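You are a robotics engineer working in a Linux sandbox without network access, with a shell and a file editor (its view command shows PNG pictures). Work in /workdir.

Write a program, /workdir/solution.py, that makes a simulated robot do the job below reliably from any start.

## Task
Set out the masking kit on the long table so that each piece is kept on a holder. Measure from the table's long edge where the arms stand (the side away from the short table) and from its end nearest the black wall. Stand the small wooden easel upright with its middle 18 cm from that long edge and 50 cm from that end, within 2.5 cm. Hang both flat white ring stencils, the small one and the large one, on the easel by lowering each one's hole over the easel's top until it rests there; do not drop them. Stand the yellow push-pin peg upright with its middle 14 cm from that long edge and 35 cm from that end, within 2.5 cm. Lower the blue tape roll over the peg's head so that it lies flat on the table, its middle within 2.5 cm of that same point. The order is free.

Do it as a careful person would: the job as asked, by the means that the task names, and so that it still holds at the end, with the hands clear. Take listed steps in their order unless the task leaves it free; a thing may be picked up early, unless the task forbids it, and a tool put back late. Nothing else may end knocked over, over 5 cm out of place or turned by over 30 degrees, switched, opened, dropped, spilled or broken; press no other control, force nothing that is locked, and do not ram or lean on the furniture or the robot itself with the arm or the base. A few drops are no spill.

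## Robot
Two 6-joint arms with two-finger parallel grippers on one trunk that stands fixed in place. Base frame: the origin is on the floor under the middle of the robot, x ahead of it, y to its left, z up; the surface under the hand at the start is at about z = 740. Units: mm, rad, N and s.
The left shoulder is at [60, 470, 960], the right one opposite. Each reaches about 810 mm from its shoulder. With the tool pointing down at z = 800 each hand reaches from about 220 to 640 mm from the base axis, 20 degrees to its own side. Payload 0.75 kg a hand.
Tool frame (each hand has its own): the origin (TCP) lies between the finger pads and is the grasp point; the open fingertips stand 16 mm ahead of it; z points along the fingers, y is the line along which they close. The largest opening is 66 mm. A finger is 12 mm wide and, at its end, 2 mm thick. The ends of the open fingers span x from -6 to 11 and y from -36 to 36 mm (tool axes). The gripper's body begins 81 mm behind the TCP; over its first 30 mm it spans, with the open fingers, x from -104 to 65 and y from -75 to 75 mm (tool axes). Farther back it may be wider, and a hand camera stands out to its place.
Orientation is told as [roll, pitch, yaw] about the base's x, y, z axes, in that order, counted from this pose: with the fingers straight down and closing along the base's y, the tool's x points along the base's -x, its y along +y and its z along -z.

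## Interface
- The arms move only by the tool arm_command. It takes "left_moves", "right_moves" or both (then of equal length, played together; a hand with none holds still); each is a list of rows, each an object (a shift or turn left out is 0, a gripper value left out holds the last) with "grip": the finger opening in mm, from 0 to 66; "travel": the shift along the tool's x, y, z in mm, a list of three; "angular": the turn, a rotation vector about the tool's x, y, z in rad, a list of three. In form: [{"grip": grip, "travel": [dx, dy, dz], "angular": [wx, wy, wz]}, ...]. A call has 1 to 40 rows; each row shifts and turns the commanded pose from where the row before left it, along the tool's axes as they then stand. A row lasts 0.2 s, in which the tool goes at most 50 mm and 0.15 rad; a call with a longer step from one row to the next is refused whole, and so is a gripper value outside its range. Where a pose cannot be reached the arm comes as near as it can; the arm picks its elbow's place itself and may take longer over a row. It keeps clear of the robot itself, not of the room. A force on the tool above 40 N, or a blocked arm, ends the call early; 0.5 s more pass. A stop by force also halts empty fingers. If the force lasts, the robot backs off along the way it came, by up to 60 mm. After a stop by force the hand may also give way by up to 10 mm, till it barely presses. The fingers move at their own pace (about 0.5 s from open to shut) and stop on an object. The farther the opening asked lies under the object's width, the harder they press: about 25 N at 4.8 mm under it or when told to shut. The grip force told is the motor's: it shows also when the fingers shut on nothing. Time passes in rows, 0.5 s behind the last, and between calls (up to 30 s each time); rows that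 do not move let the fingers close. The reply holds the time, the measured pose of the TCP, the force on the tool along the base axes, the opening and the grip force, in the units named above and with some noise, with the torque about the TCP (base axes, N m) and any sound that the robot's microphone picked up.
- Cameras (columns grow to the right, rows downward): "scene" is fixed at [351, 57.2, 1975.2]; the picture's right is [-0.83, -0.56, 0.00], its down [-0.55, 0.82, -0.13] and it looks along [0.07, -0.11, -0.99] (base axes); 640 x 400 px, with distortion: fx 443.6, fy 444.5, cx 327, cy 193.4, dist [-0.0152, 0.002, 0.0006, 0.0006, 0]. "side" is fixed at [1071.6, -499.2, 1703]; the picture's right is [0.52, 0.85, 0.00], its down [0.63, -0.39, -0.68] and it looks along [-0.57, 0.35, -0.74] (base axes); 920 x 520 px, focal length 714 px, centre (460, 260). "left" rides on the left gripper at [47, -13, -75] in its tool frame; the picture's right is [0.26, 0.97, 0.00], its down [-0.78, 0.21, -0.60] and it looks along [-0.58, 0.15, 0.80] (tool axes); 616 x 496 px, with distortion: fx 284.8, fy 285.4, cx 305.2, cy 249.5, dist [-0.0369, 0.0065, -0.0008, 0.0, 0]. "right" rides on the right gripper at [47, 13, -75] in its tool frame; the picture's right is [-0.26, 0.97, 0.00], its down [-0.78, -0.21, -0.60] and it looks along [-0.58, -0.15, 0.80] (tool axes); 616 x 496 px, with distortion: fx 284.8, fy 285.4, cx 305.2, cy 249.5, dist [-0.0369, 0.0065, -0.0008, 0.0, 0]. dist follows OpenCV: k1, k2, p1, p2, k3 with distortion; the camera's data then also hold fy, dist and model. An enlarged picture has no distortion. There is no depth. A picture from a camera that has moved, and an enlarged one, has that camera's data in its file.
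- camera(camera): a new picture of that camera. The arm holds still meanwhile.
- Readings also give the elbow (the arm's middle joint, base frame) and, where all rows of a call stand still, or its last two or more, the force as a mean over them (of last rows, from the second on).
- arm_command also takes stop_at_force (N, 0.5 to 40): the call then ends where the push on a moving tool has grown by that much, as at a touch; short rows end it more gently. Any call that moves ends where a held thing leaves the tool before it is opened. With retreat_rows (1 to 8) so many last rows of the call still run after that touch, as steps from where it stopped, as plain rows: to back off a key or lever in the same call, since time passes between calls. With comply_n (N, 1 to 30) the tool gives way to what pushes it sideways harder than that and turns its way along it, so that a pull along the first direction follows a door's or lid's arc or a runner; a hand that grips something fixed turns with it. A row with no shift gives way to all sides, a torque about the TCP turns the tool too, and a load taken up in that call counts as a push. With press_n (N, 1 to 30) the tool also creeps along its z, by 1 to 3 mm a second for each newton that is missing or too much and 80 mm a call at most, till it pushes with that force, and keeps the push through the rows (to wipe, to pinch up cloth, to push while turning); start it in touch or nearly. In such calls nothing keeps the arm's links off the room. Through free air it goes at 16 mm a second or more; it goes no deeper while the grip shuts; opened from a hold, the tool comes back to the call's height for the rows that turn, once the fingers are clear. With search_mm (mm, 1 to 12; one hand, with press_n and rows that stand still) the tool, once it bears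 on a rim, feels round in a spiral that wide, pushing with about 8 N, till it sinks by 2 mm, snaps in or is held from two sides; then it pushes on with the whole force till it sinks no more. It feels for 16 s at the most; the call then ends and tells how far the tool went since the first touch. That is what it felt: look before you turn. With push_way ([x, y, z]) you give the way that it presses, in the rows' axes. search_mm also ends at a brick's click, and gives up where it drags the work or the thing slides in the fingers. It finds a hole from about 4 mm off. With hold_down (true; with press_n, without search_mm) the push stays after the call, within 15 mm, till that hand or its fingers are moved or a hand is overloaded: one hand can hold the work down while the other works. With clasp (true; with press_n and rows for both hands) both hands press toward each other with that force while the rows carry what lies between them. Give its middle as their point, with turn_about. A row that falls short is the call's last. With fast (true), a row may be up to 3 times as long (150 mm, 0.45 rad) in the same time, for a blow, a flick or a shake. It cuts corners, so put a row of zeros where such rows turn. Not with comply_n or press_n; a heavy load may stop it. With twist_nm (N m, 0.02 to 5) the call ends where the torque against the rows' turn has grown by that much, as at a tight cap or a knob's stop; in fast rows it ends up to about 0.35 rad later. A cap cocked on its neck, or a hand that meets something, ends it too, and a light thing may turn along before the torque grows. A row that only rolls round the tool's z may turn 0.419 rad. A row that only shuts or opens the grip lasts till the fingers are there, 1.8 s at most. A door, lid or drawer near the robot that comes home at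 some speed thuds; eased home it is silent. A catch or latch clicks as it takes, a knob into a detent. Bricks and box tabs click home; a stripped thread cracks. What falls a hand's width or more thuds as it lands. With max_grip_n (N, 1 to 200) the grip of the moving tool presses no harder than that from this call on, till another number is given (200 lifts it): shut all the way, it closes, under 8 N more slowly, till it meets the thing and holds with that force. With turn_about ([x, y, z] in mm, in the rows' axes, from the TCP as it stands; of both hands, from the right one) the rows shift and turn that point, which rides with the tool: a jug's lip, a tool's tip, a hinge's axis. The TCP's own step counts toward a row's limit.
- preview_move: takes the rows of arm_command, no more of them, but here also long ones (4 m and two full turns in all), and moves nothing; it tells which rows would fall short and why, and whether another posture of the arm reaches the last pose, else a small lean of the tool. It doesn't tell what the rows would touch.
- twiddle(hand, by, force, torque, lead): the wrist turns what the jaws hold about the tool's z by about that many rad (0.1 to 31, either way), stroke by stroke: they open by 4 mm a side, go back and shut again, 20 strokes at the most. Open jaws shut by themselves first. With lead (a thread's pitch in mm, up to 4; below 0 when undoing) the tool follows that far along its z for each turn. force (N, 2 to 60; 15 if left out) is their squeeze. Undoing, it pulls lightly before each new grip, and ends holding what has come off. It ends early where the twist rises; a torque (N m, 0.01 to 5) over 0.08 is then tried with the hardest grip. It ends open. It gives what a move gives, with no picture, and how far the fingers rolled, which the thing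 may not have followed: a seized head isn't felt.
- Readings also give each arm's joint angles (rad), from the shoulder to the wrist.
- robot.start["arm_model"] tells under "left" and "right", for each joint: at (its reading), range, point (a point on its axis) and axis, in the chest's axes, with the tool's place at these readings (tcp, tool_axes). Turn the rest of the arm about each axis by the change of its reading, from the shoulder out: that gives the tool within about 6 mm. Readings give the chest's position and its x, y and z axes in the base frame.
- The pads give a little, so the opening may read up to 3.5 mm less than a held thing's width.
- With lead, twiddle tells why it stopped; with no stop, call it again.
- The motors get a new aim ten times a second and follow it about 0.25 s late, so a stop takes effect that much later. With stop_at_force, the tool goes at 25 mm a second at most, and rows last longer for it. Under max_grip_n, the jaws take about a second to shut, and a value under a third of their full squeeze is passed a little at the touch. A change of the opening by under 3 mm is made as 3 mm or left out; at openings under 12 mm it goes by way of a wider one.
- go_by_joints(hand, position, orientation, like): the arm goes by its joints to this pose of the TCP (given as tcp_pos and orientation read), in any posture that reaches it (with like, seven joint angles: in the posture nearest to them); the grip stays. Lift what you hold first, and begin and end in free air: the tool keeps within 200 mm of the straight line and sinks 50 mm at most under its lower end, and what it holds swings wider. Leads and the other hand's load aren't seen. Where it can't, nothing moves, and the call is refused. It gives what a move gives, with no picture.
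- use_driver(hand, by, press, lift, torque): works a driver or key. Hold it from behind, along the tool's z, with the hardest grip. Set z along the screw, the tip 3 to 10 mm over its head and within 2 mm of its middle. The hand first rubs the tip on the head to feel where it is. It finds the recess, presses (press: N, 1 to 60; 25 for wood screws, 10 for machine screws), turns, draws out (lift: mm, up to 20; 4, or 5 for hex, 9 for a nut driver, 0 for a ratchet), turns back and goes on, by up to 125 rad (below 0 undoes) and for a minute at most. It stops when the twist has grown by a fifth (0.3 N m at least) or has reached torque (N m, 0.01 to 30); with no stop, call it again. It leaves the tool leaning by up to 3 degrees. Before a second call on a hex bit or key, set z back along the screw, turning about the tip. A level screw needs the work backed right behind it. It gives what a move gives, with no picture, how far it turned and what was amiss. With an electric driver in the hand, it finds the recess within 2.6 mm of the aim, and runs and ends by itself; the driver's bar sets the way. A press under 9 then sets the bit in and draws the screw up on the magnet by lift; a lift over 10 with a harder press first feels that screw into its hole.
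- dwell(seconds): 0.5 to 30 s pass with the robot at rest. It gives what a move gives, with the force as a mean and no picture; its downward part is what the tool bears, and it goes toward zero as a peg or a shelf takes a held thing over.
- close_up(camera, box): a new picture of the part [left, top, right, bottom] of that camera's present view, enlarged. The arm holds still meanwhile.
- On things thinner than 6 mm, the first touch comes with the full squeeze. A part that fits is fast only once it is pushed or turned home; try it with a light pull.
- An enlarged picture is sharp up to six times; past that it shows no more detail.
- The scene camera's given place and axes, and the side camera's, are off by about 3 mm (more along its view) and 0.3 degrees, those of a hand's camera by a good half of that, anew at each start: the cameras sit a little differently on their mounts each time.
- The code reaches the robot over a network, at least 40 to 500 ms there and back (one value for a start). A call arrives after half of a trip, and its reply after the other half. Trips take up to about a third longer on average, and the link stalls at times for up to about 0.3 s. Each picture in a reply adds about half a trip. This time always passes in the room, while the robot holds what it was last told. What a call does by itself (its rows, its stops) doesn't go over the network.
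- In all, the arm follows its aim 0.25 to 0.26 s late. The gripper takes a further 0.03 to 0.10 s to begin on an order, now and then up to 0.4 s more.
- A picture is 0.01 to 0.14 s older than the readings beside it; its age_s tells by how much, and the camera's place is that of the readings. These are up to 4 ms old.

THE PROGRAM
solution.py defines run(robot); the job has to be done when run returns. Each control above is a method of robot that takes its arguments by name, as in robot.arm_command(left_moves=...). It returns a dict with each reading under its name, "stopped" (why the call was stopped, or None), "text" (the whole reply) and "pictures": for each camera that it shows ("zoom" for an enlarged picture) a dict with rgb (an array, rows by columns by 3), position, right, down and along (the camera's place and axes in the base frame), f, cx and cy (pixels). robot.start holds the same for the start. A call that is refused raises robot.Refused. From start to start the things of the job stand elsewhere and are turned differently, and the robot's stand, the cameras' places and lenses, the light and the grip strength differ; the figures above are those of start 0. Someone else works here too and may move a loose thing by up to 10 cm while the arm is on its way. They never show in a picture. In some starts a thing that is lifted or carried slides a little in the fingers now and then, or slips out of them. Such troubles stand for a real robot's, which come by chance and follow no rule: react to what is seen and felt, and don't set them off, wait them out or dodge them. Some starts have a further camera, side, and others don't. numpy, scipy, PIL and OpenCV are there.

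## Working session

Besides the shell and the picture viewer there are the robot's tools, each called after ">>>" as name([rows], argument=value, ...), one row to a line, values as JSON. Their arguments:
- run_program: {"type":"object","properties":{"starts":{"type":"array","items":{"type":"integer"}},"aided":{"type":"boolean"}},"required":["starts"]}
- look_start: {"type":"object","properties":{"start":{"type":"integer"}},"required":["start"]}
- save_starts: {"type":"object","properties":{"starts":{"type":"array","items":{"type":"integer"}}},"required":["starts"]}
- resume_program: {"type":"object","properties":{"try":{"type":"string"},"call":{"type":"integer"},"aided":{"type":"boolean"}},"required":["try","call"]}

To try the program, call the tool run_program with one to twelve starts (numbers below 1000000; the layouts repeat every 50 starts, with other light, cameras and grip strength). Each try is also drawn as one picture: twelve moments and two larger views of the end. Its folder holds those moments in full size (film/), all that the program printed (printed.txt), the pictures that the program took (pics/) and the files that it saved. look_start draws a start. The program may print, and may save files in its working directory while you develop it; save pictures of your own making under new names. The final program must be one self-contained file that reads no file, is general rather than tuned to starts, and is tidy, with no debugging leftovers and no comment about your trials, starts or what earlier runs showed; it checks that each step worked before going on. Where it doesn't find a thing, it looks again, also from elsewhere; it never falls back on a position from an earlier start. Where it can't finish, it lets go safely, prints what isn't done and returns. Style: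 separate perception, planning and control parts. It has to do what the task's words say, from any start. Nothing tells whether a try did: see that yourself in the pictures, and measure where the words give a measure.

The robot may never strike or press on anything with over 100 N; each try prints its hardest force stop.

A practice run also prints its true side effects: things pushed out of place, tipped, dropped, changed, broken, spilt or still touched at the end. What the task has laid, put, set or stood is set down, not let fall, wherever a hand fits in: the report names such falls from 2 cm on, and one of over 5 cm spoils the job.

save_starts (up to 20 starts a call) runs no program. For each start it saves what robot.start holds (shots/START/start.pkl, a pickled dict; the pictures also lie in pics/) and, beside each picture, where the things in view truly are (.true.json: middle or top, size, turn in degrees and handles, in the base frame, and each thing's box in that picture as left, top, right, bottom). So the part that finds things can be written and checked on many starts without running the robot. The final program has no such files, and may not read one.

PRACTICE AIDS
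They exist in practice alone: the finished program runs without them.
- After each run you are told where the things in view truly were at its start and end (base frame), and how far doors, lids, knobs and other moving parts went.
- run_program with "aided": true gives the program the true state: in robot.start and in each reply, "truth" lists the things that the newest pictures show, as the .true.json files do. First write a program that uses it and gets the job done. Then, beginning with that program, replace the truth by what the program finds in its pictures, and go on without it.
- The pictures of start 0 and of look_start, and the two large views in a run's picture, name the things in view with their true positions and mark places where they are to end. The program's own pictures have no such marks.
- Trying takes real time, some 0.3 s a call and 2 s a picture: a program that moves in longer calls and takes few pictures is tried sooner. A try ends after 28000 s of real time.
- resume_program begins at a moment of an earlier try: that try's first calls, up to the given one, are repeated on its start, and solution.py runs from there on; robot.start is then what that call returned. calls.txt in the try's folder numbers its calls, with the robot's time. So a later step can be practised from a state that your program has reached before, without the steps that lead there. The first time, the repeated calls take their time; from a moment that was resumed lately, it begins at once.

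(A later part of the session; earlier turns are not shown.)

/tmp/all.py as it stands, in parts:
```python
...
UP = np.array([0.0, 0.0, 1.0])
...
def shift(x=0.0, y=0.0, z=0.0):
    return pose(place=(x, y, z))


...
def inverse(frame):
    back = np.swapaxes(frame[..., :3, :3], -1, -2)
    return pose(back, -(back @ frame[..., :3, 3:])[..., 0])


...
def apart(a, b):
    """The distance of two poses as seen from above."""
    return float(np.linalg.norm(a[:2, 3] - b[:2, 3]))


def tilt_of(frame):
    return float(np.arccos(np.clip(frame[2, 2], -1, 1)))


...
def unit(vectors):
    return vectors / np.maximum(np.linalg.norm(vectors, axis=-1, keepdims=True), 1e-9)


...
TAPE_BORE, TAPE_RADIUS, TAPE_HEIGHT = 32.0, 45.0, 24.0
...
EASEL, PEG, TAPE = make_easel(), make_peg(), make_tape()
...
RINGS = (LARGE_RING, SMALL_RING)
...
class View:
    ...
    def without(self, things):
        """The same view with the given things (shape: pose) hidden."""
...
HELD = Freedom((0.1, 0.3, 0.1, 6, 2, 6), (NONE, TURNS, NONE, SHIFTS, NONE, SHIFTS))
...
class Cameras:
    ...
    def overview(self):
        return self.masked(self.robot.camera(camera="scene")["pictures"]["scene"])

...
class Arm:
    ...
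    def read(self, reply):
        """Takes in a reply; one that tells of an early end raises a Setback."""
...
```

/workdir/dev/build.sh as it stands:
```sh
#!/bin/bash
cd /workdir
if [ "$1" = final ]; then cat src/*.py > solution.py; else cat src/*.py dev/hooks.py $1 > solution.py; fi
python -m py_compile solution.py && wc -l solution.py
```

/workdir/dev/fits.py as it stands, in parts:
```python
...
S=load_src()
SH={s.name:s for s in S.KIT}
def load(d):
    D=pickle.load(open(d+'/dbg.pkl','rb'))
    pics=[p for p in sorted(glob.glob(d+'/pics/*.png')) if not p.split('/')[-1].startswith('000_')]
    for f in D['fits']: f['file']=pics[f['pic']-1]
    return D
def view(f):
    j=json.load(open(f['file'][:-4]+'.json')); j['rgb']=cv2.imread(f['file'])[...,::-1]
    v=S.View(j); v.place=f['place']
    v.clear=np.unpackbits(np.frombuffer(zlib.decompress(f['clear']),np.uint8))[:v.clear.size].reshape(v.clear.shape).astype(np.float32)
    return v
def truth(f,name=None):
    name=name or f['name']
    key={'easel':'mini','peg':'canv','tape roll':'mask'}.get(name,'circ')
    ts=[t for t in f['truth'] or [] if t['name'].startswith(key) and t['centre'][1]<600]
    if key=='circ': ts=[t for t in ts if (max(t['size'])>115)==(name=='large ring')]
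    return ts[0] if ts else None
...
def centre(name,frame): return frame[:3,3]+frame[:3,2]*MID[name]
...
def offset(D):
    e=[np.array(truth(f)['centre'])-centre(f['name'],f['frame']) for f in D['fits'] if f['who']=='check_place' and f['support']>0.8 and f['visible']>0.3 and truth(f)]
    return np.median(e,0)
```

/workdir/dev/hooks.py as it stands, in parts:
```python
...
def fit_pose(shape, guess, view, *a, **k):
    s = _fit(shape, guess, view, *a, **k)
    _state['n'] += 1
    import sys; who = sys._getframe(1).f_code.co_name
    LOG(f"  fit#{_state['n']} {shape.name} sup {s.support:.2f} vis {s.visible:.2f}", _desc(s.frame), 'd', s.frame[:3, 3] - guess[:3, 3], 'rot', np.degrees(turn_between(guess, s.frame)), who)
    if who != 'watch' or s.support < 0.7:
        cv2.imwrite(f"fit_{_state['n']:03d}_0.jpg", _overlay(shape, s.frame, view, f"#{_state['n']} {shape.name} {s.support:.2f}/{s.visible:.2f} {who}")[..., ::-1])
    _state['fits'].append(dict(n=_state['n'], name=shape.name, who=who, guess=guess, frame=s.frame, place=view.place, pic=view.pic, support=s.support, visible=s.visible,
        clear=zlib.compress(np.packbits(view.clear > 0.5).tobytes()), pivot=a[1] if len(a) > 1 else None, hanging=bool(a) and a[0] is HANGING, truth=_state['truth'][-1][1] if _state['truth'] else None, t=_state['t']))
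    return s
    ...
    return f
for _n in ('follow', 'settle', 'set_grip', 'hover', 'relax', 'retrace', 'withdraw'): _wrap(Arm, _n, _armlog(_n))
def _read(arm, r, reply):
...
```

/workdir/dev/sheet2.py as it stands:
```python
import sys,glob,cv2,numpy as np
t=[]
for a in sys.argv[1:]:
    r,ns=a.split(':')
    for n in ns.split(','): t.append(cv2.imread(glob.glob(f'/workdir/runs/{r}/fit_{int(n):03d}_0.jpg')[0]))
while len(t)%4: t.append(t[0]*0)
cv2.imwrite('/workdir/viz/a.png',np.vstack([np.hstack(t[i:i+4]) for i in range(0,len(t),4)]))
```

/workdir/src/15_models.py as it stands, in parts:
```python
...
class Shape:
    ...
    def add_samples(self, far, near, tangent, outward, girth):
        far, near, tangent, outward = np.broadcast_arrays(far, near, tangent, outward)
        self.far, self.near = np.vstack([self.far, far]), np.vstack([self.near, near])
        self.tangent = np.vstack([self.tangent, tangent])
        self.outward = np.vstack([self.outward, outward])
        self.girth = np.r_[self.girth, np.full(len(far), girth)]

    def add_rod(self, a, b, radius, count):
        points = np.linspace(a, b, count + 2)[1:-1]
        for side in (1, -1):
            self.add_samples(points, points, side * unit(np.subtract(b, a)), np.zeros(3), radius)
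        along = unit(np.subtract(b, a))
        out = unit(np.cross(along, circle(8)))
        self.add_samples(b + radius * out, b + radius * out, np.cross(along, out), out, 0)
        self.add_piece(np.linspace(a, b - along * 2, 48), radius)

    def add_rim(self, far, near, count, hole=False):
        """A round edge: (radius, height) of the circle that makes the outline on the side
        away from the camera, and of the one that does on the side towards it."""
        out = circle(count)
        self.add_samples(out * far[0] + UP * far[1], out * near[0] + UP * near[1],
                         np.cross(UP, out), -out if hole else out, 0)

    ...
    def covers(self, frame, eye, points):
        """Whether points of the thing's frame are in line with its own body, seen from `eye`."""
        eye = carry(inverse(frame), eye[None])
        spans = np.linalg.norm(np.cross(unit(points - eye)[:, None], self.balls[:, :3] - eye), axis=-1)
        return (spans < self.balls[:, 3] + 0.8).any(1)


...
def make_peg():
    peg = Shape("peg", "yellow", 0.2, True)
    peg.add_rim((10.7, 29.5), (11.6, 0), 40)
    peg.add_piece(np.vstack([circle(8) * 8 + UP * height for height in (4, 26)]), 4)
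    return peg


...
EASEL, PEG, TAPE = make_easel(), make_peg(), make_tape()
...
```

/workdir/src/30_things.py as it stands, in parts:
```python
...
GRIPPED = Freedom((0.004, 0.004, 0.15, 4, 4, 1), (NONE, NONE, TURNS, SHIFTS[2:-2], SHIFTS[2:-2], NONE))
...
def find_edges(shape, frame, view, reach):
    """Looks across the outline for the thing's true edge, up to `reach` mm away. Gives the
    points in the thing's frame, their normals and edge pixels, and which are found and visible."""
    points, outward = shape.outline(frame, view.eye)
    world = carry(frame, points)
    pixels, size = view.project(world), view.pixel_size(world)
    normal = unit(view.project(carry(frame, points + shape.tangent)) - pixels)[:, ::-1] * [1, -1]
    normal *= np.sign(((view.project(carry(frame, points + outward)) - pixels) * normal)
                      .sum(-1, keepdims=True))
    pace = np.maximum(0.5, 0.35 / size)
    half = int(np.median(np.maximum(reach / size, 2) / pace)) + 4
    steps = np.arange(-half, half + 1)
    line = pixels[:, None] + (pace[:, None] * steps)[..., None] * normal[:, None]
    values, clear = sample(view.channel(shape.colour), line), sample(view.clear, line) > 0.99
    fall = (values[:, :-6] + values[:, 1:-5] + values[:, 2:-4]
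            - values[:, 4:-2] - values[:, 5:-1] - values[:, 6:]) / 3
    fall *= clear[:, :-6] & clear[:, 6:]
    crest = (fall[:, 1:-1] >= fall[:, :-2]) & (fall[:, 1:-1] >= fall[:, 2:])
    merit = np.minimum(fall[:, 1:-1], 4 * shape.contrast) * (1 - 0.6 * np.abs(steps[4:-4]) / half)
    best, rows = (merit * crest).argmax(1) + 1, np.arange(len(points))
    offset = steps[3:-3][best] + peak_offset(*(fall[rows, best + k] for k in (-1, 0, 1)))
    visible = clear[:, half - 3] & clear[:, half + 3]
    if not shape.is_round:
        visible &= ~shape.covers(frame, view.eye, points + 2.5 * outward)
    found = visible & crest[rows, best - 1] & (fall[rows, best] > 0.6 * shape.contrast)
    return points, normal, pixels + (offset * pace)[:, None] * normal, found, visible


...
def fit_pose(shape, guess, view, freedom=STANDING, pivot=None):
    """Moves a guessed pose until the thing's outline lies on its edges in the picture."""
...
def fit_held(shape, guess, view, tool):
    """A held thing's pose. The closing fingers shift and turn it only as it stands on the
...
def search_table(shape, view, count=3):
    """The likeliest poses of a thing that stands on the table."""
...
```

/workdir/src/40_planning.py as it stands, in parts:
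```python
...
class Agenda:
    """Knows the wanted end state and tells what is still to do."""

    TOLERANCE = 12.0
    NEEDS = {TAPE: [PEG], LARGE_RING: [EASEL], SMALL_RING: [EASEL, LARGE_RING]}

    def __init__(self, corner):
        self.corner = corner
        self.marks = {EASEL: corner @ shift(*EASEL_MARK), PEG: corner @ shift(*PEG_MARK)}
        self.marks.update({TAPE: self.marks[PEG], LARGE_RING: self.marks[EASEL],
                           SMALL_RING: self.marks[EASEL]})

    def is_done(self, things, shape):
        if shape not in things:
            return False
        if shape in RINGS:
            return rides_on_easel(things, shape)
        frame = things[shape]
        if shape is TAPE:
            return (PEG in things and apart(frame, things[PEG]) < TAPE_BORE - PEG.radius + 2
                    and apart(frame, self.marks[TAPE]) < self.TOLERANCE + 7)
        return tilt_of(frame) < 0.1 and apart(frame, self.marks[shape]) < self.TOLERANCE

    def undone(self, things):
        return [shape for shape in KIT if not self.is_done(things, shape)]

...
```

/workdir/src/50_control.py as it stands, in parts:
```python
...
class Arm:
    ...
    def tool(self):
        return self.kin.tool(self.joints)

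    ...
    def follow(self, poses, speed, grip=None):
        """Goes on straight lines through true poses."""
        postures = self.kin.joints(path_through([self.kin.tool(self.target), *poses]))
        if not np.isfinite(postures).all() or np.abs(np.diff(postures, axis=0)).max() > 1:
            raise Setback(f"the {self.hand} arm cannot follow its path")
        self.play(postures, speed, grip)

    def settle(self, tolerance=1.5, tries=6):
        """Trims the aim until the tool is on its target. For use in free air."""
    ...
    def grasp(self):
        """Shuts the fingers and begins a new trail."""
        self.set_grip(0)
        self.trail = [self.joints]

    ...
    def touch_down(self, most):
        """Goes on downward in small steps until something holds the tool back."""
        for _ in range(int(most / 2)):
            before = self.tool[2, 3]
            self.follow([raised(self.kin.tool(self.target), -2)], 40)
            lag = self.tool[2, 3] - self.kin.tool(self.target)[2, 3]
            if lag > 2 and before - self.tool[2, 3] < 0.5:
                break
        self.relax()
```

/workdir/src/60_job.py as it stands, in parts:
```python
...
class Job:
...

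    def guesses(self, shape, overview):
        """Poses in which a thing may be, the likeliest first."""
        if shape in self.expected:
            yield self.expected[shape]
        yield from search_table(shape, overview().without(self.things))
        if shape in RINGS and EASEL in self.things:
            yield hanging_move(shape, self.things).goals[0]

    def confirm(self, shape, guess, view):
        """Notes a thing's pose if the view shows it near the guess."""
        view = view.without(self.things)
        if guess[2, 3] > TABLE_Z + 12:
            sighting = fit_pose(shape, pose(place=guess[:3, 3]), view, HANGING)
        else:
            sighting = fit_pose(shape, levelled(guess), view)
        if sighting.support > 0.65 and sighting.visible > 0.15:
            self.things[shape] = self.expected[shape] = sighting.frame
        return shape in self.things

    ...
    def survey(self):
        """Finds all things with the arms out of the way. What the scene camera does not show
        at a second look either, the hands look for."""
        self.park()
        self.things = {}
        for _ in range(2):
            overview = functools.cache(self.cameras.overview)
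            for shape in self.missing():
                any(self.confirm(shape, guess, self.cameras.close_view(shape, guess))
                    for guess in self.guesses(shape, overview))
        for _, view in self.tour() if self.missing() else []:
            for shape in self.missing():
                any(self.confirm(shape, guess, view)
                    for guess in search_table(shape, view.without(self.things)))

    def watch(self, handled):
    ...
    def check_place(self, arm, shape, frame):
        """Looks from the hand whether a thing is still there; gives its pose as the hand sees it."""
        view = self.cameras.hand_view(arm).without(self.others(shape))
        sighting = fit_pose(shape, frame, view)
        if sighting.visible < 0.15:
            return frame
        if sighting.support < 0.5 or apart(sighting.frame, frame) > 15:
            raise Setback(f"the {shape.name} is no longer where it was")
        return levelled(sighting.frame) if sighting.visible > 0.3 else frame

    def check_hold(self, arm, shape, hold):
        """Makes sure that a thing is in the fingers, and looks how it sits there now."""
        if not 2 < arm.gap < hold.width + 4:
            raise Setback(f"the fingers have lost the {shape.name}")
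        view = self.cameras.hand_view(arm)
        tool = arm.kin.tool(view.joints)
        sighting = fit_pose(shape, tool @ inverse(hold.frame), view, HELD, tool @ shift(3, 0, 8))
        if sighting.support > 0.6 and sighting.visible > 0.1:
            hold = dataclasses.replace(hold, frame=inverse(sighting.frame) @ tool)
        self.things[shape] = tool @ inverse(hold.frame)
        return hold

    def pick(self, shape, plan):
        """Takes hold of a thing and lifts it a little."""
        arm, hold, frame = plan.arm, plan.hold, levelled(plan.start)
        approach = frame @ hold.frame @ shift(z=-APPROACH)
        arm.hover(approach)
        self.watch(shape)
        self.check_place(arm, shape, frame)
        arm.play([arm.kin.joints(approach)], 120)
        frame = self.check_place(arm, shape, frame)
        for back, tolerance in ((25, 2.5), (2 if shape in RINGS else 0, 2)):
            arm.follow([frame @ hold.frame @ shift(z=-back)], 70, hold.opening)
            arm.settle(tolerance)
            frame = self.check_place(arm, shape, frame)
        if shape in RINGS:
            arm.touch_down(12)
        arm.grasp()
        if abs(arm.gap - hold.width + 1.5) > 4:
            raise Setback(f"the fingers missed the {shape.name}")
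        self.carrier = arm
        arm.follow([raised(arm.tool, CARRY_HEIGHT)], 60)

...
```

View /workdir/viz/a.png

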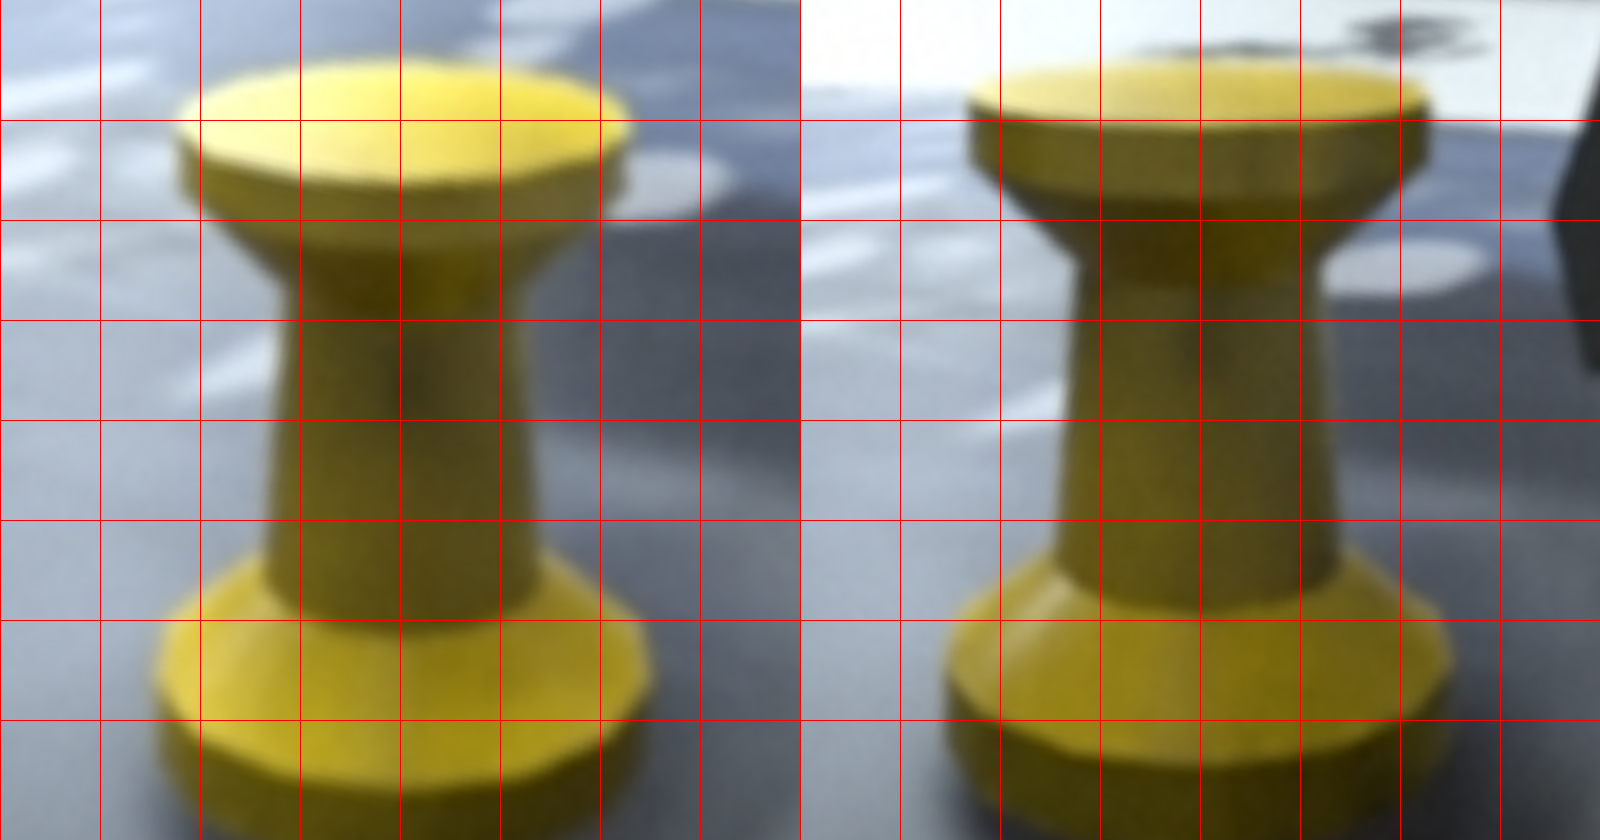

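```bash
cd /workdir; python - <<'E'
s=open('src/15_models.py').read()
s=s.replace('''    def add_rod(self, a, b, radius, count):
        points = np.linspace(a, b, count + 2)[1:-1]
        for side in (1, -1):
            self.add_samples(points, points, side * unit(np.subtract(b, a)), np.zeros(3), radius)
        along''','''    def add_flanks(self, a, b, radius, count):
        """The two sides of a cylinder between two points."""
        points = np.linspace(a, b, count + 2)[1:-1]
        for side in (1, -1):
            self.add_samples(points, points, side * unit(np.subtract(b, a)), np.zeros(3), radius)

    def add_rod(self, a, b, radius, count):
        self.add_flanks(a, b, radius, count)
        along''')
s=s.replace('''    peg.add_rim((10.7, 29.5), (11.6, 0), 40)
''','''    peg.add_rim((10.7, 29.5), (11.6, 0), 32)
    for low, high, radius, count in ((0, 3, 11.8, 2), (9, 21, 6.4, 5), (27, 30, 10.8, 2)):
        peg.add_flanks(low * UP, high * UP, radius, count)
''')
open('src/15_models.py','w').write(s)
s=open('src/30_things.py').read()
s=s.replace('''    if not shape.is_round:
        visible &= ~shape.covers(frame, view.eye, points + 2.5 * outward)
''','''    if shape in (EASEL, PEG):
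        visible &= ~shape.covers(frame, view.eye, points + 2.5 * outward)
''')
open('src/30_things.py','w').write(s)
E
cat > dev/t_refit.py <<'E'
from fits import *
np.set_printoptions(suppress=True,precision=1,linewidth=220)
name=sys.argv[1]; rows={}
for d in sorted(glob.glob('/workdir/runs/'+sys.argv[2]+'*')):
    D=load(d); o=offset(D)
    for f in D['fits']:
        if f['name']!=name or f['who']=='check_hold' or f['hanging']: continue
        t=truth(f)
        if not t: continue
        r=S.fit_pose(SH[name],f['guess'],view(f))
        e0,e1=(np.linalg.norm((np.array(t['centre'])-o-centre(name,x))[:2]) for x in (f['frame'],r.frame))
        rows.setdefault(f['who'],[]).append([e0,e1,f['support'],r.support,f['visible'],r.visible])
        if r.support<0.7 and r.visible>0.15: print(d[-8:],f['n'],f['who'],np.array(rows[f['who']][-1]).round(2).tolist())
np.set_printoptions(precision=2)
for k,v in rows.items(): print(k,len(v),np.mean(v,0),np.min(v,0),np.max(v,0))
E
cd dev; time python t_refit.py peg 010; python t_hold1.py | grep peg
```

```text
_start11 36 check_place [6.47, 6.87, 0.6, 0.58, 1.0, 1.0]
_start11 58 watch [3.1, 3.36, 0.57, 0.62, 1.0, 0.8]
_start11 67 watch [3.16, 3.53, 0.57, 0.62, 1.0, 0.8]
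_start11 72 watch [3.17, 3.55, 0.6, 0.6, 1.0, 0.8]
_start20 9 watch [1.89, 3.8, 0.55, 0.57, 1.0, 0.8]
_start20 18 watch [1.79, 3.88, 0.52, 0.57, 1.0, 0.8]
_start20 23 watch [1.89, 3.89, 0.52, 0.57, 1.0, 0.8]
_start20 58 watch [2.43, 3.31, 0.65, 0.65, 1.0, 0.8]
_start20 67 watch [2.24, 3.34, 0.68, 0.65, 1.0, 0.8]
0_start3 9 watch [1.5, 1.52, 0.55, 0.65, 1.0, 0.8]
0_start3 18 watch [1.44, 1.43, 0.55, 0.68, 1.0, 0.8]
0_start3 23 watch [1.12, 1.1, 0.57, 0.68, 1.0, 0.8]
0_start3 58 watch [0.66, 5.45, 0.65, 0.68, 1.0, 0.8]
0_start3 71 watch [1.37, 5.49, 0.65, 0.65, 1.0, 0.8]
0_start3 80 watch [1.9, 5.58, 0.68, 0.68, 1.0, 0.8]
0_start3 85 watch [1.16, 5.49, 0.62, 0.68, 1.0, 0.8]
confirm 78 [1.37 1.37 1.   1.   1.   0.8 ] [0.17 0.21 0.97 1.   1.   0.8 ] [3.09 3.09 1.   1.   1.   0.8 ]
watch 152 [2.58 2.93 0.89 0.9  0.85 0.7 ] [0.47 0.47 0.   0.   0.   0.  ] [5.99 6.05 1.   1.   1.   0.8 ]
check_place 60 [1.87 1.88 0.94 0.94 0.86 0.72] [0.17 0.15 0.   0.   0.   0.  ] [7.79 8.08 1.   1.   1.   1.  ]
_start28 peg    #39  -1 -4 -1 t  1 1.00 1.00 v0.48| #44  -1 -5 -0 t  0 1.00 1.00 v0.48| #49   0 -7  1 t -0 1.00 1.00 v0.48| #50   1 -7 -0 t -0 1.00 1.00 v0.48|
peg [ 0.2 -0.6 -0.6  0.1] [1.  2.5 1.1 0.4]
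real	0m30.061s
user	0m27.694s
sys	0m2.331s
```

```bash
cd /workdir; python dev/sheet2.py 010_start11:35,36,58 010_start20:9 010_start3:9,58; cat > dev/t_low.py <<'E'
from fits import *
for d in sorted(glob.glob('/workdir/runs/'+sys.argv[1]+'*')):
    D=load(d); o=offset(D) if D['truth'] else None; out=[]
    for f in D['fits']:
        low = (f['who']=='check_place' and f['visible']>=0.15 and f['support']<0.7) or (f['who']=='watch' and f['visible']>0.35 and f['support']<0.5)
        if low: out.append(f"#{f['n']} {f['name'][:5]} {f['who'][:7]} {f['support']:.2f}/{f['visible']:.2f}")
    fin=[f for f in D['fits'] if f['who']=='confirm' and f['name']=='easel' and f['visible']<0.3 and f['support']>0.5]
    print(d[-8:],out,[f"{f['support']:.2f}/{f['visible']:.2f}" for f in fin])
E
cd dev; python t_low.py 010
```

```text
_start10 [] []
_start11 ['#36 peg check_p 0.60/1.00', '#38 peg check_p 0.68/1.00'] ['0.78/0.20']
_start12 [] ['0.97/0.28']
_start13 ['#10 easel check_p 0.00/0.49'] []
_start18 [] ['1.00/0.24', '0.65/0.14', '0.70/0.14', '0.67/0.09', '0.92/0.09', '0.89/0.20']
0_start2 [] []
_start20 [] ['1.00/0.25']
_start28 ['#114 small check_p 0.28/0.64'] ['0.96/0.19']
0_start3 ['#62 tape  check_p 0.00/0.64'] ['0.85/0.30']
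0_start6 [] ['0.91/0.24', '1.00/0.13', '1.00/0.14', '0.97/0.28']
0_start8 [] []
0_start9 [] ['0.88/0.25', '0.95/0.15']
```

View /workdir/viz/a.png

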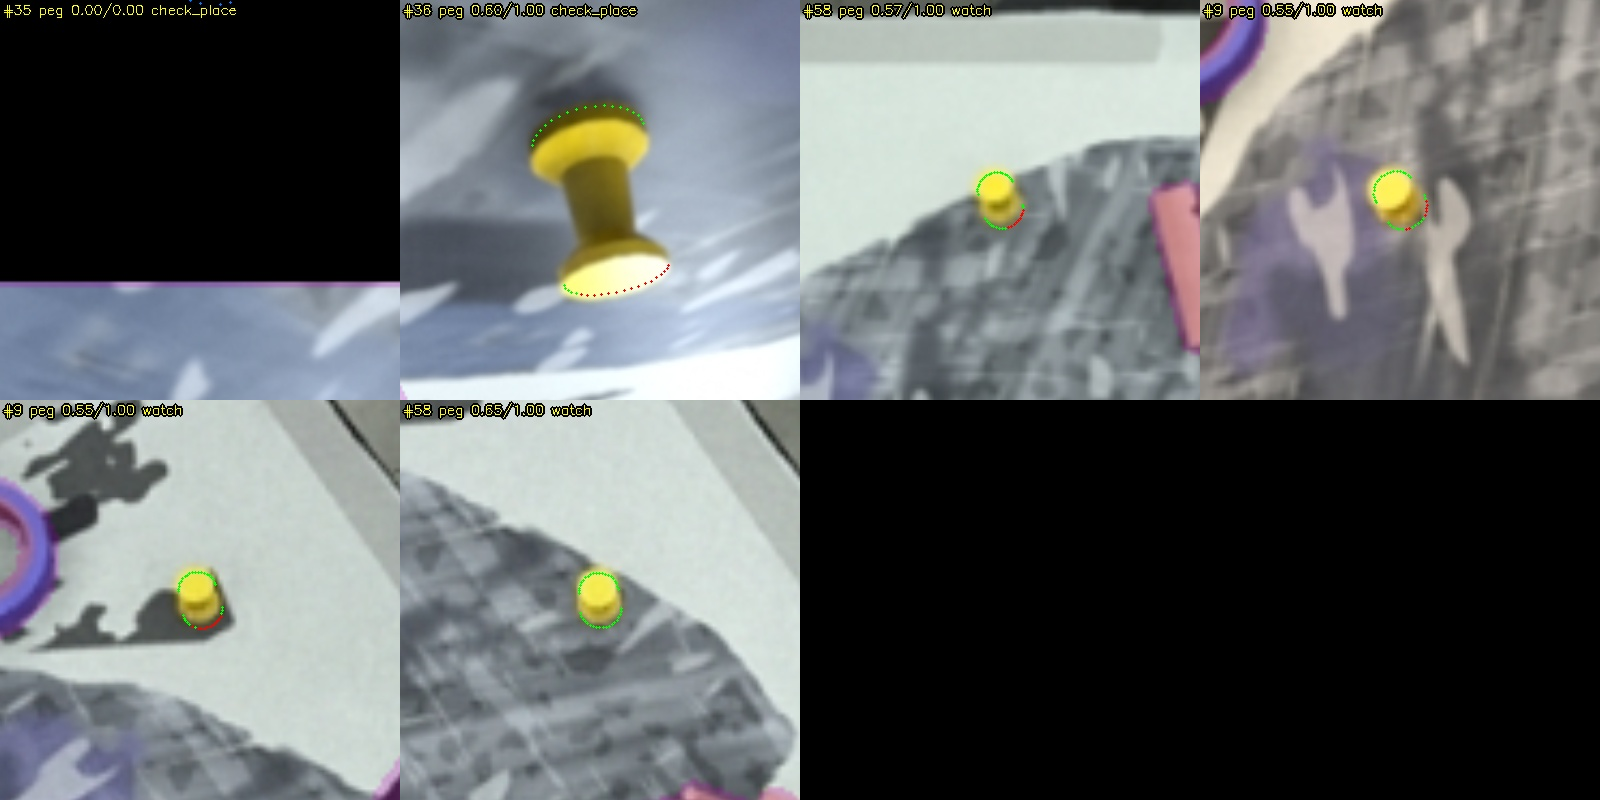

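```bash
cd /workdir; python - <<'E'
s=open('src/60_job.py').read()
s=s.replace("if sighting.support < 0.5 or apart(sighting.frame, frame) > 15:","if sighting.support < 0.4 or apart(sighting.frame, frame) > 15:")
s=s.replace("sighting = fit_pose(shape, tool @ inverse(hold.frame), view, HELD, tool @ shift(3, 0, 8))","sighting = fit_held(shape, tool @ inverse(hold.frame), view, tool)")
s=s.replace('''        for back, tolerance in ((25, 2.5), (2 if shape in RINGS else 0, 2)):
            arm.follow([frame @ hold.frame @ shift(z=-back)], 70, hold.opening)
            arm.settle(tolerance)
            frame = self.check_place(arm, shape, frame)
        if shape in RINGS:
            arm.touch_down(12)
        arm.grasp()
''','''        arm.follow([frame @ hold.frame @ shift(z=-25)], 70, hold.opening)
        arm.settle(2.5)
        frame = self.check_place(arm, shape, frame)
        arm.follow([frame @ hold.frame], 50)
        if shape in RINGS:
            arm.touch_down(12)
        else:
            arm.settle(2)
        self.check_place(arm, shape, frame)
        arm.grasp()
''')
s=s.replace('''        if sighting.support > 0.65 and sighting.visible > 0.15:
''','''        if sighting.support > 0.65 and sighting.visible > (0.08 if is_expected else 0.15):
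''')
s=s.replace('''        view = view.without(self.things)
        if guess[2, 3]''','''        view, is_expected = view.without(self.things), guess is self.expected.get(shape)
        if guess[2, 3]''')
s=s.replace('''    def guesses(self, shape, overview):
        """Poses in which a thing may be, the likeliest first."""
        if shape in self.expected:
            yield self.expected[shape]
        yield from search_table(shape, overview().without(self.things))
''','''    def guesses(self, shape, look):
        """Poses in which a thing may be, the likeliest first; `look` gives a view to search."""
        if shape in self.expected:
            yield self.expected[shape]
        yield from search_table(shape, look().without(self.things))
''')
s=s.replace('''                any(self.confirm(shape, guess, view)
                    for guess in search_table(shape, view.without(self.things)))
''','''                any(self.confirm(shape, guess, view) for guess in self.guesses(shape, lambda: view))
''')
open('src/60_job.py','w').write(s)
s=open('src/50_control.py').read()
s=s.replace("if lag > 2 and before - self.tool[2, 3] < 0.5:","if lag > 3 and before - self.tool[2, 3] < 0.5:")
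open('src/50_control.py','w').write(s)
s=open('src/40_planning.py').read()
s=s.replace('''    TOLERANCE = 12.0
''','''    # A thing is put right while that is easy; once something rests on it or round it, it stays.
    BARE_TOLERANCE, TOLERANCE = 12.0, 20.0
''')
s=s.replace('''        frame = things[shape]
        if shape is TAPE:
            return (PEG in things and apart(frame, things[PEG]) < TAPE_BORE - PEG.radius + 2
                    and apart(frame, self.marks[TAPE]) < self.TOLERANCE + 7)
        return tilt_of(frame) < 0.1 and apart(frame, self.marks[shape]) < self.TOLERANCE
''','''        frame = things[shape]
        off = apart(frame, self.marks[shape])
        if shape is TAPE:
            return (off < self.TOLERANCE and PEG in things
                    and apart(frame, things[PEG]) < TAPE_BORE - PEG.radius + 2)
        in_use = any(self.is_done(things, other) for other in self.NEEDS if self.NEEDS[other][0] is shape)
        return tilt_of(frame) < 0.1 and off < (self.TOLERANCE if in_use else self.BARE_TOLERANCE)
''')
open('src/40_planning.py','w').write(s)
s=open('dev/hooks.py').read()
s=s.replace("import sys; who = sys._getframe(1).f_code.co_name","import sys; who = sys._getframe(1).f_code.co_name\n    if who == 'fit_held': who = 'check_hold' if a[0] is GRIPPED else 'slide'")
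open('dev/hooks.py','w').write(s)
E
sed -i "s/for _n in ('follow'/for _n in ('touch_down', 'follow'/" dev/hooks.py; dev/build.sh
```

```text
1619 solution.py
```

>>> run_program(starts=[4,14,15,16,17,19,21,22,23,24,25,26], aided=true)

```text
start 4: the program ran to its end; ended at 270 s after 223 calls; force stops 0; side effects: none; picture: runs/011_start4/film.png
truly, at the start (base frame, mm): mini easel middle [466.0, 226.0, 810.0], turned 86.0 degrees; long table far end top [655.0, 5.0, 740.0], turned -90.0 degrees; circle stencil middle [310.0, 111.0, 742.0], turned 180.0 degrees; circle stencil middle [315.0, 260.0, 742.0], turned 180.0 degrees; canvas riser middle [559.0, -9.0, 755.0], turned 171.0 degrees; masking tape roll middle [383.0, -325.0, 752.0], turned -101.0 degrees
truly, at the end (base frame, mm): mini easel middle [458.0, 31.0, 810.0], turned 56.0 degrees; long table far end top [655.0, 5.0, 740.0], turned -90.0 degrees; circle stencil middle [464.0, 31.0, 818.0], turned -137.0 degrees; circle stencil middle [457.0, 32.0, 776.0], turned -131.0 degrees; canvas riser middle [413.0, -115.0, 755.0], turned -158.0 degrees; masking tape roll middle [418.0, -117.0, 752.0], turned -113.0 degrees
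Done.

start 14: the program ran to its end; ended at 294 s after 252 calls; force stops 0; side effects: none; picture: runs/011_start14/film.png
truly, at the start (base frame, mm): mini easel middle [497.0, -77.0, 810.0], turned -73.0 degrees; long table far end top [655.0, 5.0, 740.0], turned -90.0 degrees; circle stencil middle [310.0, 111.0, 742.0], turned 180.0 degrees; circle stencil middle [315.0, 260.0, 742.0], turned 180.0 degrees; canvas riser middle [650.0, -350.0, 755.0], turned 114.0 degrees; masking tape roll middle [478.0, -350.0, 752.0], turned 93.0 degrees
truly, at the end (base frame, mm): mini easel middle [455.0, 42.0, 810.0], turned -54.0 degrees; long table far end top [655.0, 5.0, 740.0], turned -90.0 degrees; circle stencil middle [453.0, 41.0, 818.0], turned -162.0 degrees; circle stencil middle [455.0, 40.0, 775.0], turned -120.0 degrees; canvas riser middle [413.0, -113.0, 755.0], turned 129.0 degrees; masking tape roll middle [418.0, -117.0, 752.0], turned 96.0 degrees
Setback: the right arm cannot get there: it found no way there; nothing moved.
Done.

start 15: the program ran to its end; ended at 277 s after 221 calls; force stops 0; side effects: none; picture: runs/011_start15/film.png
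truly, at the start (base frame, mm): mini easel middle [651.0, 135.0, 810.0], turned 106.0 degrees; long table far end top [705.0, -45.0, 740.0], turned -90.0 degrees; circle stencil middle [360.0, 61.0, 742.0], turned 180.0 degrees; circle stencil middle [365.0, 210.0, 742.0], turned 180.0 degrees; canvas riser middle [607.0, -327.0, 755.0], turned 89.0 degrees; masking tape roll middle [407.0, -453.0, 752.0], turned 100.0 degrees; paint cup middle [660.0, 800.0, 783.0], turned -25.0 degrees; paint cup middle [660.0, 900.0, 783.0], turned 75.0 degrees; canvas riser middle [720.0, 721.0, 755.0], turned 180.0 degrees
truly, at the end (base frame, mm): mini easel middle [505.0, -13.0, 810.0], turned 89.0 degrees; long table far end top [705.0, -45.0, 740.0], turned -90.0 degrees; circle stencil middle [511.0, -12.0, 817.0], turned -144.0 degrees; circle stencil middle [507.0, -14.0, 775.0], turned -133.0 degrees; canvas riser middle [468.0, -160.0, 755.0], turned 118.0 degrees; masking tape roll middle [464.0, -160.0, 752.0], turned 161.0 degrees
Done.

start 16: the program ran to its end; ended at 346 s after 225 calls; force stops 0; side effects: none; picture: runs/011_start16/film.png
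truly, at the start (base frame, mm): mini easel middle [623.0, 221.0, 810.0], turned 75.0 degrees; long table far end top [655.0, 55.0, 740.0], turned -90.0 degrees; circle stencil middle [310.0, 161.0, 742.0], turned 180.0 degrees; circle stencil middle [315.0, 310.0, 742.0], turned 180.0 degrees; canvas riser middle [494.0, -144.0, 755.0], turned 28.0 degrees; masking tape roll middle [456.0, -271.0, 752.0], turned 76.0 degrees; paint cup middle [610.0, 900.0, 783.0], turned -25.0 degrees
truly, at the end (base frame, mm): mini easel middle [452.0, 103.0, 810.0], turned 70.0 degrees; long table far end top [655.0, 55.0, 740.0], turned -90.0 degrees; circle stencil middle [457.0, 102.0, 818.0], turned -125.0 degrees; circle stencil middle [451.0, 101.0, 776.0], turned 99.0 degrees; canvas riser middle [416.0, -56.0, 755.0], turned 42.0 degrees; masking tape roll middle [417.0, -59.0, 752.0], turned 77.0 degrees
Done.

start 17: the program ran to its end; ended at 318 s after 217 calls; force stops 0; side effects: none; picture: runs/011_start17/film.png
truly, at the start (base frame, mm): mini easel middle [573.0, -33.0, 810.0], turned 174.0 degrees; long table far end top [655.0, 5.0, 740.0], turned -90.0 degrees; circle stencil middle [310.0, 111.0, 742.0], turned 180.0 degrees; circle stencil middle [315.0, 260.0, 742.0], turned 180.0 degrees; canvas riser middle [637.0, -201.0, 755.0], turned 114.0 degrees; masking tape roll middle [431.0, -347.0, 752.0], turned -151.0 degrees
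truly, at the end (base frame, mm): mini easel middle [455.0, 32.0, 810.0], turned 177.0 degrees; long table far end top [655.0, 5.0, 740.0], turned -90.0 degrees; circle stencil middle [455.0, 40.0, 819.0], turned -136.0 degrees; circle stencil middle [456.0, 33.0, 775.0], turned 101.0 degrees; canvas riser middle [414.0, -112.0, 755.0], turned 114.0 degrees; masking tape roll middle [416.0, -113.0, 752.0], turned -142.0 degrees
Done.

start 19: the program ran to its end; ended at 256 s after 219 calls; force stops 0; side effects: none; picture: runs/011_start19/film.png
truly, at the start (base frame, mm): mini easel middle [618.0, 179.0, 810.0], turned 35.0 degrees; long table far end top [705.0, 5.0, 740.0], turned -90.0 degrees; circle stencil middle [360.0, 111.0, 742.0], turned 180.0 degrees; circle stencil middle [365.0, 260.0, 742.0], turned 180.0 degrees; canvas riser middle [637.0, -144.0, 755.0], turned 95.0 degrees; masking tape roll middle [390.0, -293.0, 752.0], turned -158.0 degrees
truly, at the end (base frame, mm): mini easel middle [519.0, 30.0, 810.0], turned 13.0 degrees; long table far end top [705.0, 5.0, 740.0], turned -90.0 degrees; circle stencil middle [519.0, 26.0, 819.0], turned 145.0 degrees; circle stencil middle [518.0, 30.0, 777.0], turned 133.0 degrees; canvas riser middle [467.0, -111.0, 755.0], turned 80.0 degrees; masking tape roll middle [466.0, -115.0, 752.0], turned -177.0 degrees
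Done.

start 21: the program ran to its end; ended at 270 s after 239 calls; force stops 0; side effects: none; picture: runs/011_start21/film.png
truly, at the start (base frame, mm): mini easel middle [556.0, -93.0, 810.0], turned -106.0 degrees; long table far end top [655.0, -45.0, 740.0], turned -90.0 degrees; circle stencil middle [310.0, 61.0, 742.0], turned 180.0 degrees; circle stencil middle [315.0, 210.0, 742.0], turned 180.0 degrees; canvas riser middle [457.0, -251.0, 755.0], turned -122.0 degrees; masking tape roll middle [422.0, -345.0, 752.0], turned -144.0 degrees
truly, at the end (base frame, mm): mini easel middle [456.0, -18.0, 810.0], turned -104.0 degrees; long table far end top [655.0, -45.0, 740.0], turned -90.0 degrees; circle stencil middle [448.0, -16.0, 818.0], turned -161.0 degrees; circle stencil middle [454.0, -18.0, 775.0], turned -130.0 degrees; canvas riser middle [414.0, -168.0, 755.0], turned -106.0 degrees; masking tape roll middle [414.0, -165.0, 752.0], turned -102.0 degrees
Setback: the right arm cannot get there: it found no way there; nothing moved.
Setback: the peg is no longer where it was.
Done.

start 22: the program ran to its end; ended at 276 s after 216 calls; force stops 0; side effects: none; picture: runs/011_start22/film.png
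truly, at the start (base frame, mm): mini easel middle [503.0, 38.0, 810.0], turned -39.0 degrees; long table far end top [655.0, 55.0, 740.0], turned -90.0 degrees; circle stencil middle [310.0, 161.0, 742.0], turned 180.0 degrees; circle stencil middle [315.0, 310.0, 742.0], turned 180.0 degrees; canvas riser middle [512.0, -222.0, 755.0], turned -56.0 degrees; masking tape roll middle [341.0, -296.0, 752.0], turned -135.0 degrees
truly, at the end (base frame, mm): mini easel middle [463.0, 98.0, 810.0], turned -19.0 degrees; long table far end top [655.0, 55.0, 740.0], turned -90.0 degrees; circle stencil middle [461.0, 94.0, 817.0], turned -166.0 degrees; circle stencil middle [462.0, 98.0, 775.0], turned -132.0 degrees; canvas riser middle [416.0, -61.0, 755.0], turned -25.0 degrees; masking tape roll middle [410.0, -64.0, 752.0], turned -75.0 degrees
Done.

start 23: the program ran to its end; ended at 290 s after 247 calls; force stops 0; side effects: none; picture: runs/011_start23/film.png
truly, at the start (base frame, mm): mini easel middle [432.0, -66.0, 810.0], turned 64.0 degrees; long table far end top [655.0, 5.0, 740.0], turned -90.0 degrees; circle stencil middle [310.0, 111.0, 742.0], turned 180.0 degrees; circle stencil middle [315.0, 260.0, 742.0], turned 180.0 degrees; canvas riser middle [453.0, -253.0, 755.0], turned -113.0 degrees; masking tape roll middle [507.0, -393.0, 752.0], turned -33.0 degrees
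truly, at the end (base frame, mm): mini easel middle [463.0, 42.0, 810.0], turned 42.0 degrees; long table far end top [655.0, 5.0, 740.0], turned -90.0 degrees; circle stencil middle [468.0, 39.0, 818.0], turned -121.0 degrees; circle stencil middle [462.0, 41.0, 776.0], turned 108.0 degrees; canvas riser middle [418.0, -110.0, 755.0], turned -113.0 degrees; masking tape roll middle [413.0, -110.0, 752.0], turned 37.0 degrees
Setback: the large ring is no longer where it was.
Setback: the left arm cannot get there: it found no way there; nothing moved.
Done.

start 24: the program ran to its end; ended at 381 s after 273 calls; force stops 0; side effects: none; picture: runs/011_start24/film.png
truly, at the start (base frame, mm): mini easel middle [672.0, 170.0, 810.0], turned -108.0 degrees; long table far end top [655.0, 5.0, 740.0], turned -90.0 degrees; circle stencil middle [310.0, 111.0, 742.0], turned 180.0 degrees; circle stencil middle [315.0, 260.0, 742.0], turned 180.0 degrees; canvas riser middle [575.0, -61.0, 755.0], turned 87.0 degrees; masking tape roll middle [392.0, -203.0, 752.0], turned -80.0 degrees; paint cup middle [610.0, 850.0, 783.0], turned -25.0 degrees; paint cup middle [610.0, 950.0, 783.0], turned 75.0 degrees; canvas riser middle [670.0, 771.0, 755.0], turned 180.0 degrees
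truly, at the end (base frame, mm): mini easel middle [462.0, 38.0, 810.0], turned -151.0 degrees; long table far end top [655.0, 5.0, 740.0], turned -90.0 degrees; circle stencil middle [458.0, 45.0, 819.0], turned -150.0 degrees; circle stencil middle [461.0, 40.0, 775.0], turned 114.0 degrees; canvas riser middle [417.0, -105.0, 755.0], turned 58.0 degrees; masking tape roll middle [416.0, -110.0, 752.0], turned -87.0 degrees
Setback: the right arm cannot get there: it found no way there; nothing moved.
Setback: the tape roll is no longer where it was.
Done.

start 25: the program ran to its end; ended at 303 s after 229 calls; force stops 0; side effects: none; picture: runs/011_start25/film.png
truly, at the start (base frame, mm): mini easel middle [498.0, -42.0, 810.0], turned 98.0 degrees; long table far end top [655.0, 5.0, 740.0], turned -90.0 degrees; circle stencil middle [310.0, 111.0, 742.0], turned 180.0 degrees; circle stencil middle [315.0, 260.0, 742.0], turned 180.0 degrees; canvas riser middle [469.0, -153.0, 755.0], turned 128.0 degrees; masking tape roll middle [484.0, -305.0, 752.0], turned -147.0 degrees
truly, at the end (base frame, mm): mini easel middle [459.0, 33.0, 810.0], turned 110.0 degrees; long table far end top [655.0, 5.0, 740.0], turned -90.0 degrees; circle stencil middle [462.0, 36.0, 818.0], turned -149.0 degrees; circle stencil middle [461.0, 34.0, 775.0], turned 92.0 degrees; canvas riser middle [418.0, -110.0, 755.0], turned 142.0 degrees; masking tape roll middle [413.0, -109.0, 752.0], turned -104.0 degrees
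Done.

start 26: the program ran to its end; ended at 299 s after 222 calls; force stops 0; side effects: none; picture: runs/011_start26/film.png
truly, at the start (base frame, mm): mini easel middle [443.0, -39.0, 810.0], turned 68.0 degrees; long table far end top [655.0, 55.0, 740.0], turned -90.0 degrees; circle stencil middle [310.0, 161.0, 742.0], turned 180.0 degrees; circle stencil middle [315.0, 310.0, 742.0], turned 180.0 degrees; canvas riser middle [482.0, -185.0, 755.0], turned 25.0 degrees; masking tape roll middle [399.0, -361.0, 752.0], turned 12.0 degrees
truly, at the end (base frame, mm): mini easel middle [460.0, 93.0, 810.0], turned 27.0 degrees; long table far end top [655.0, 55.0, 740.0], turned -90.0 degrees; circle stencil middle [461.0, 89.0, 817.0], turned 176.0 degrees; circle stencil middle [460.0, 91.0, 774.0], turned -121.0 degrees; canvas riser middle [415.0, -61.0, 755.0], turned 39.0 degrees; masking tape roll middle [413.0, -66.0, 752.0], turned 36.0 degrees
Done.
```

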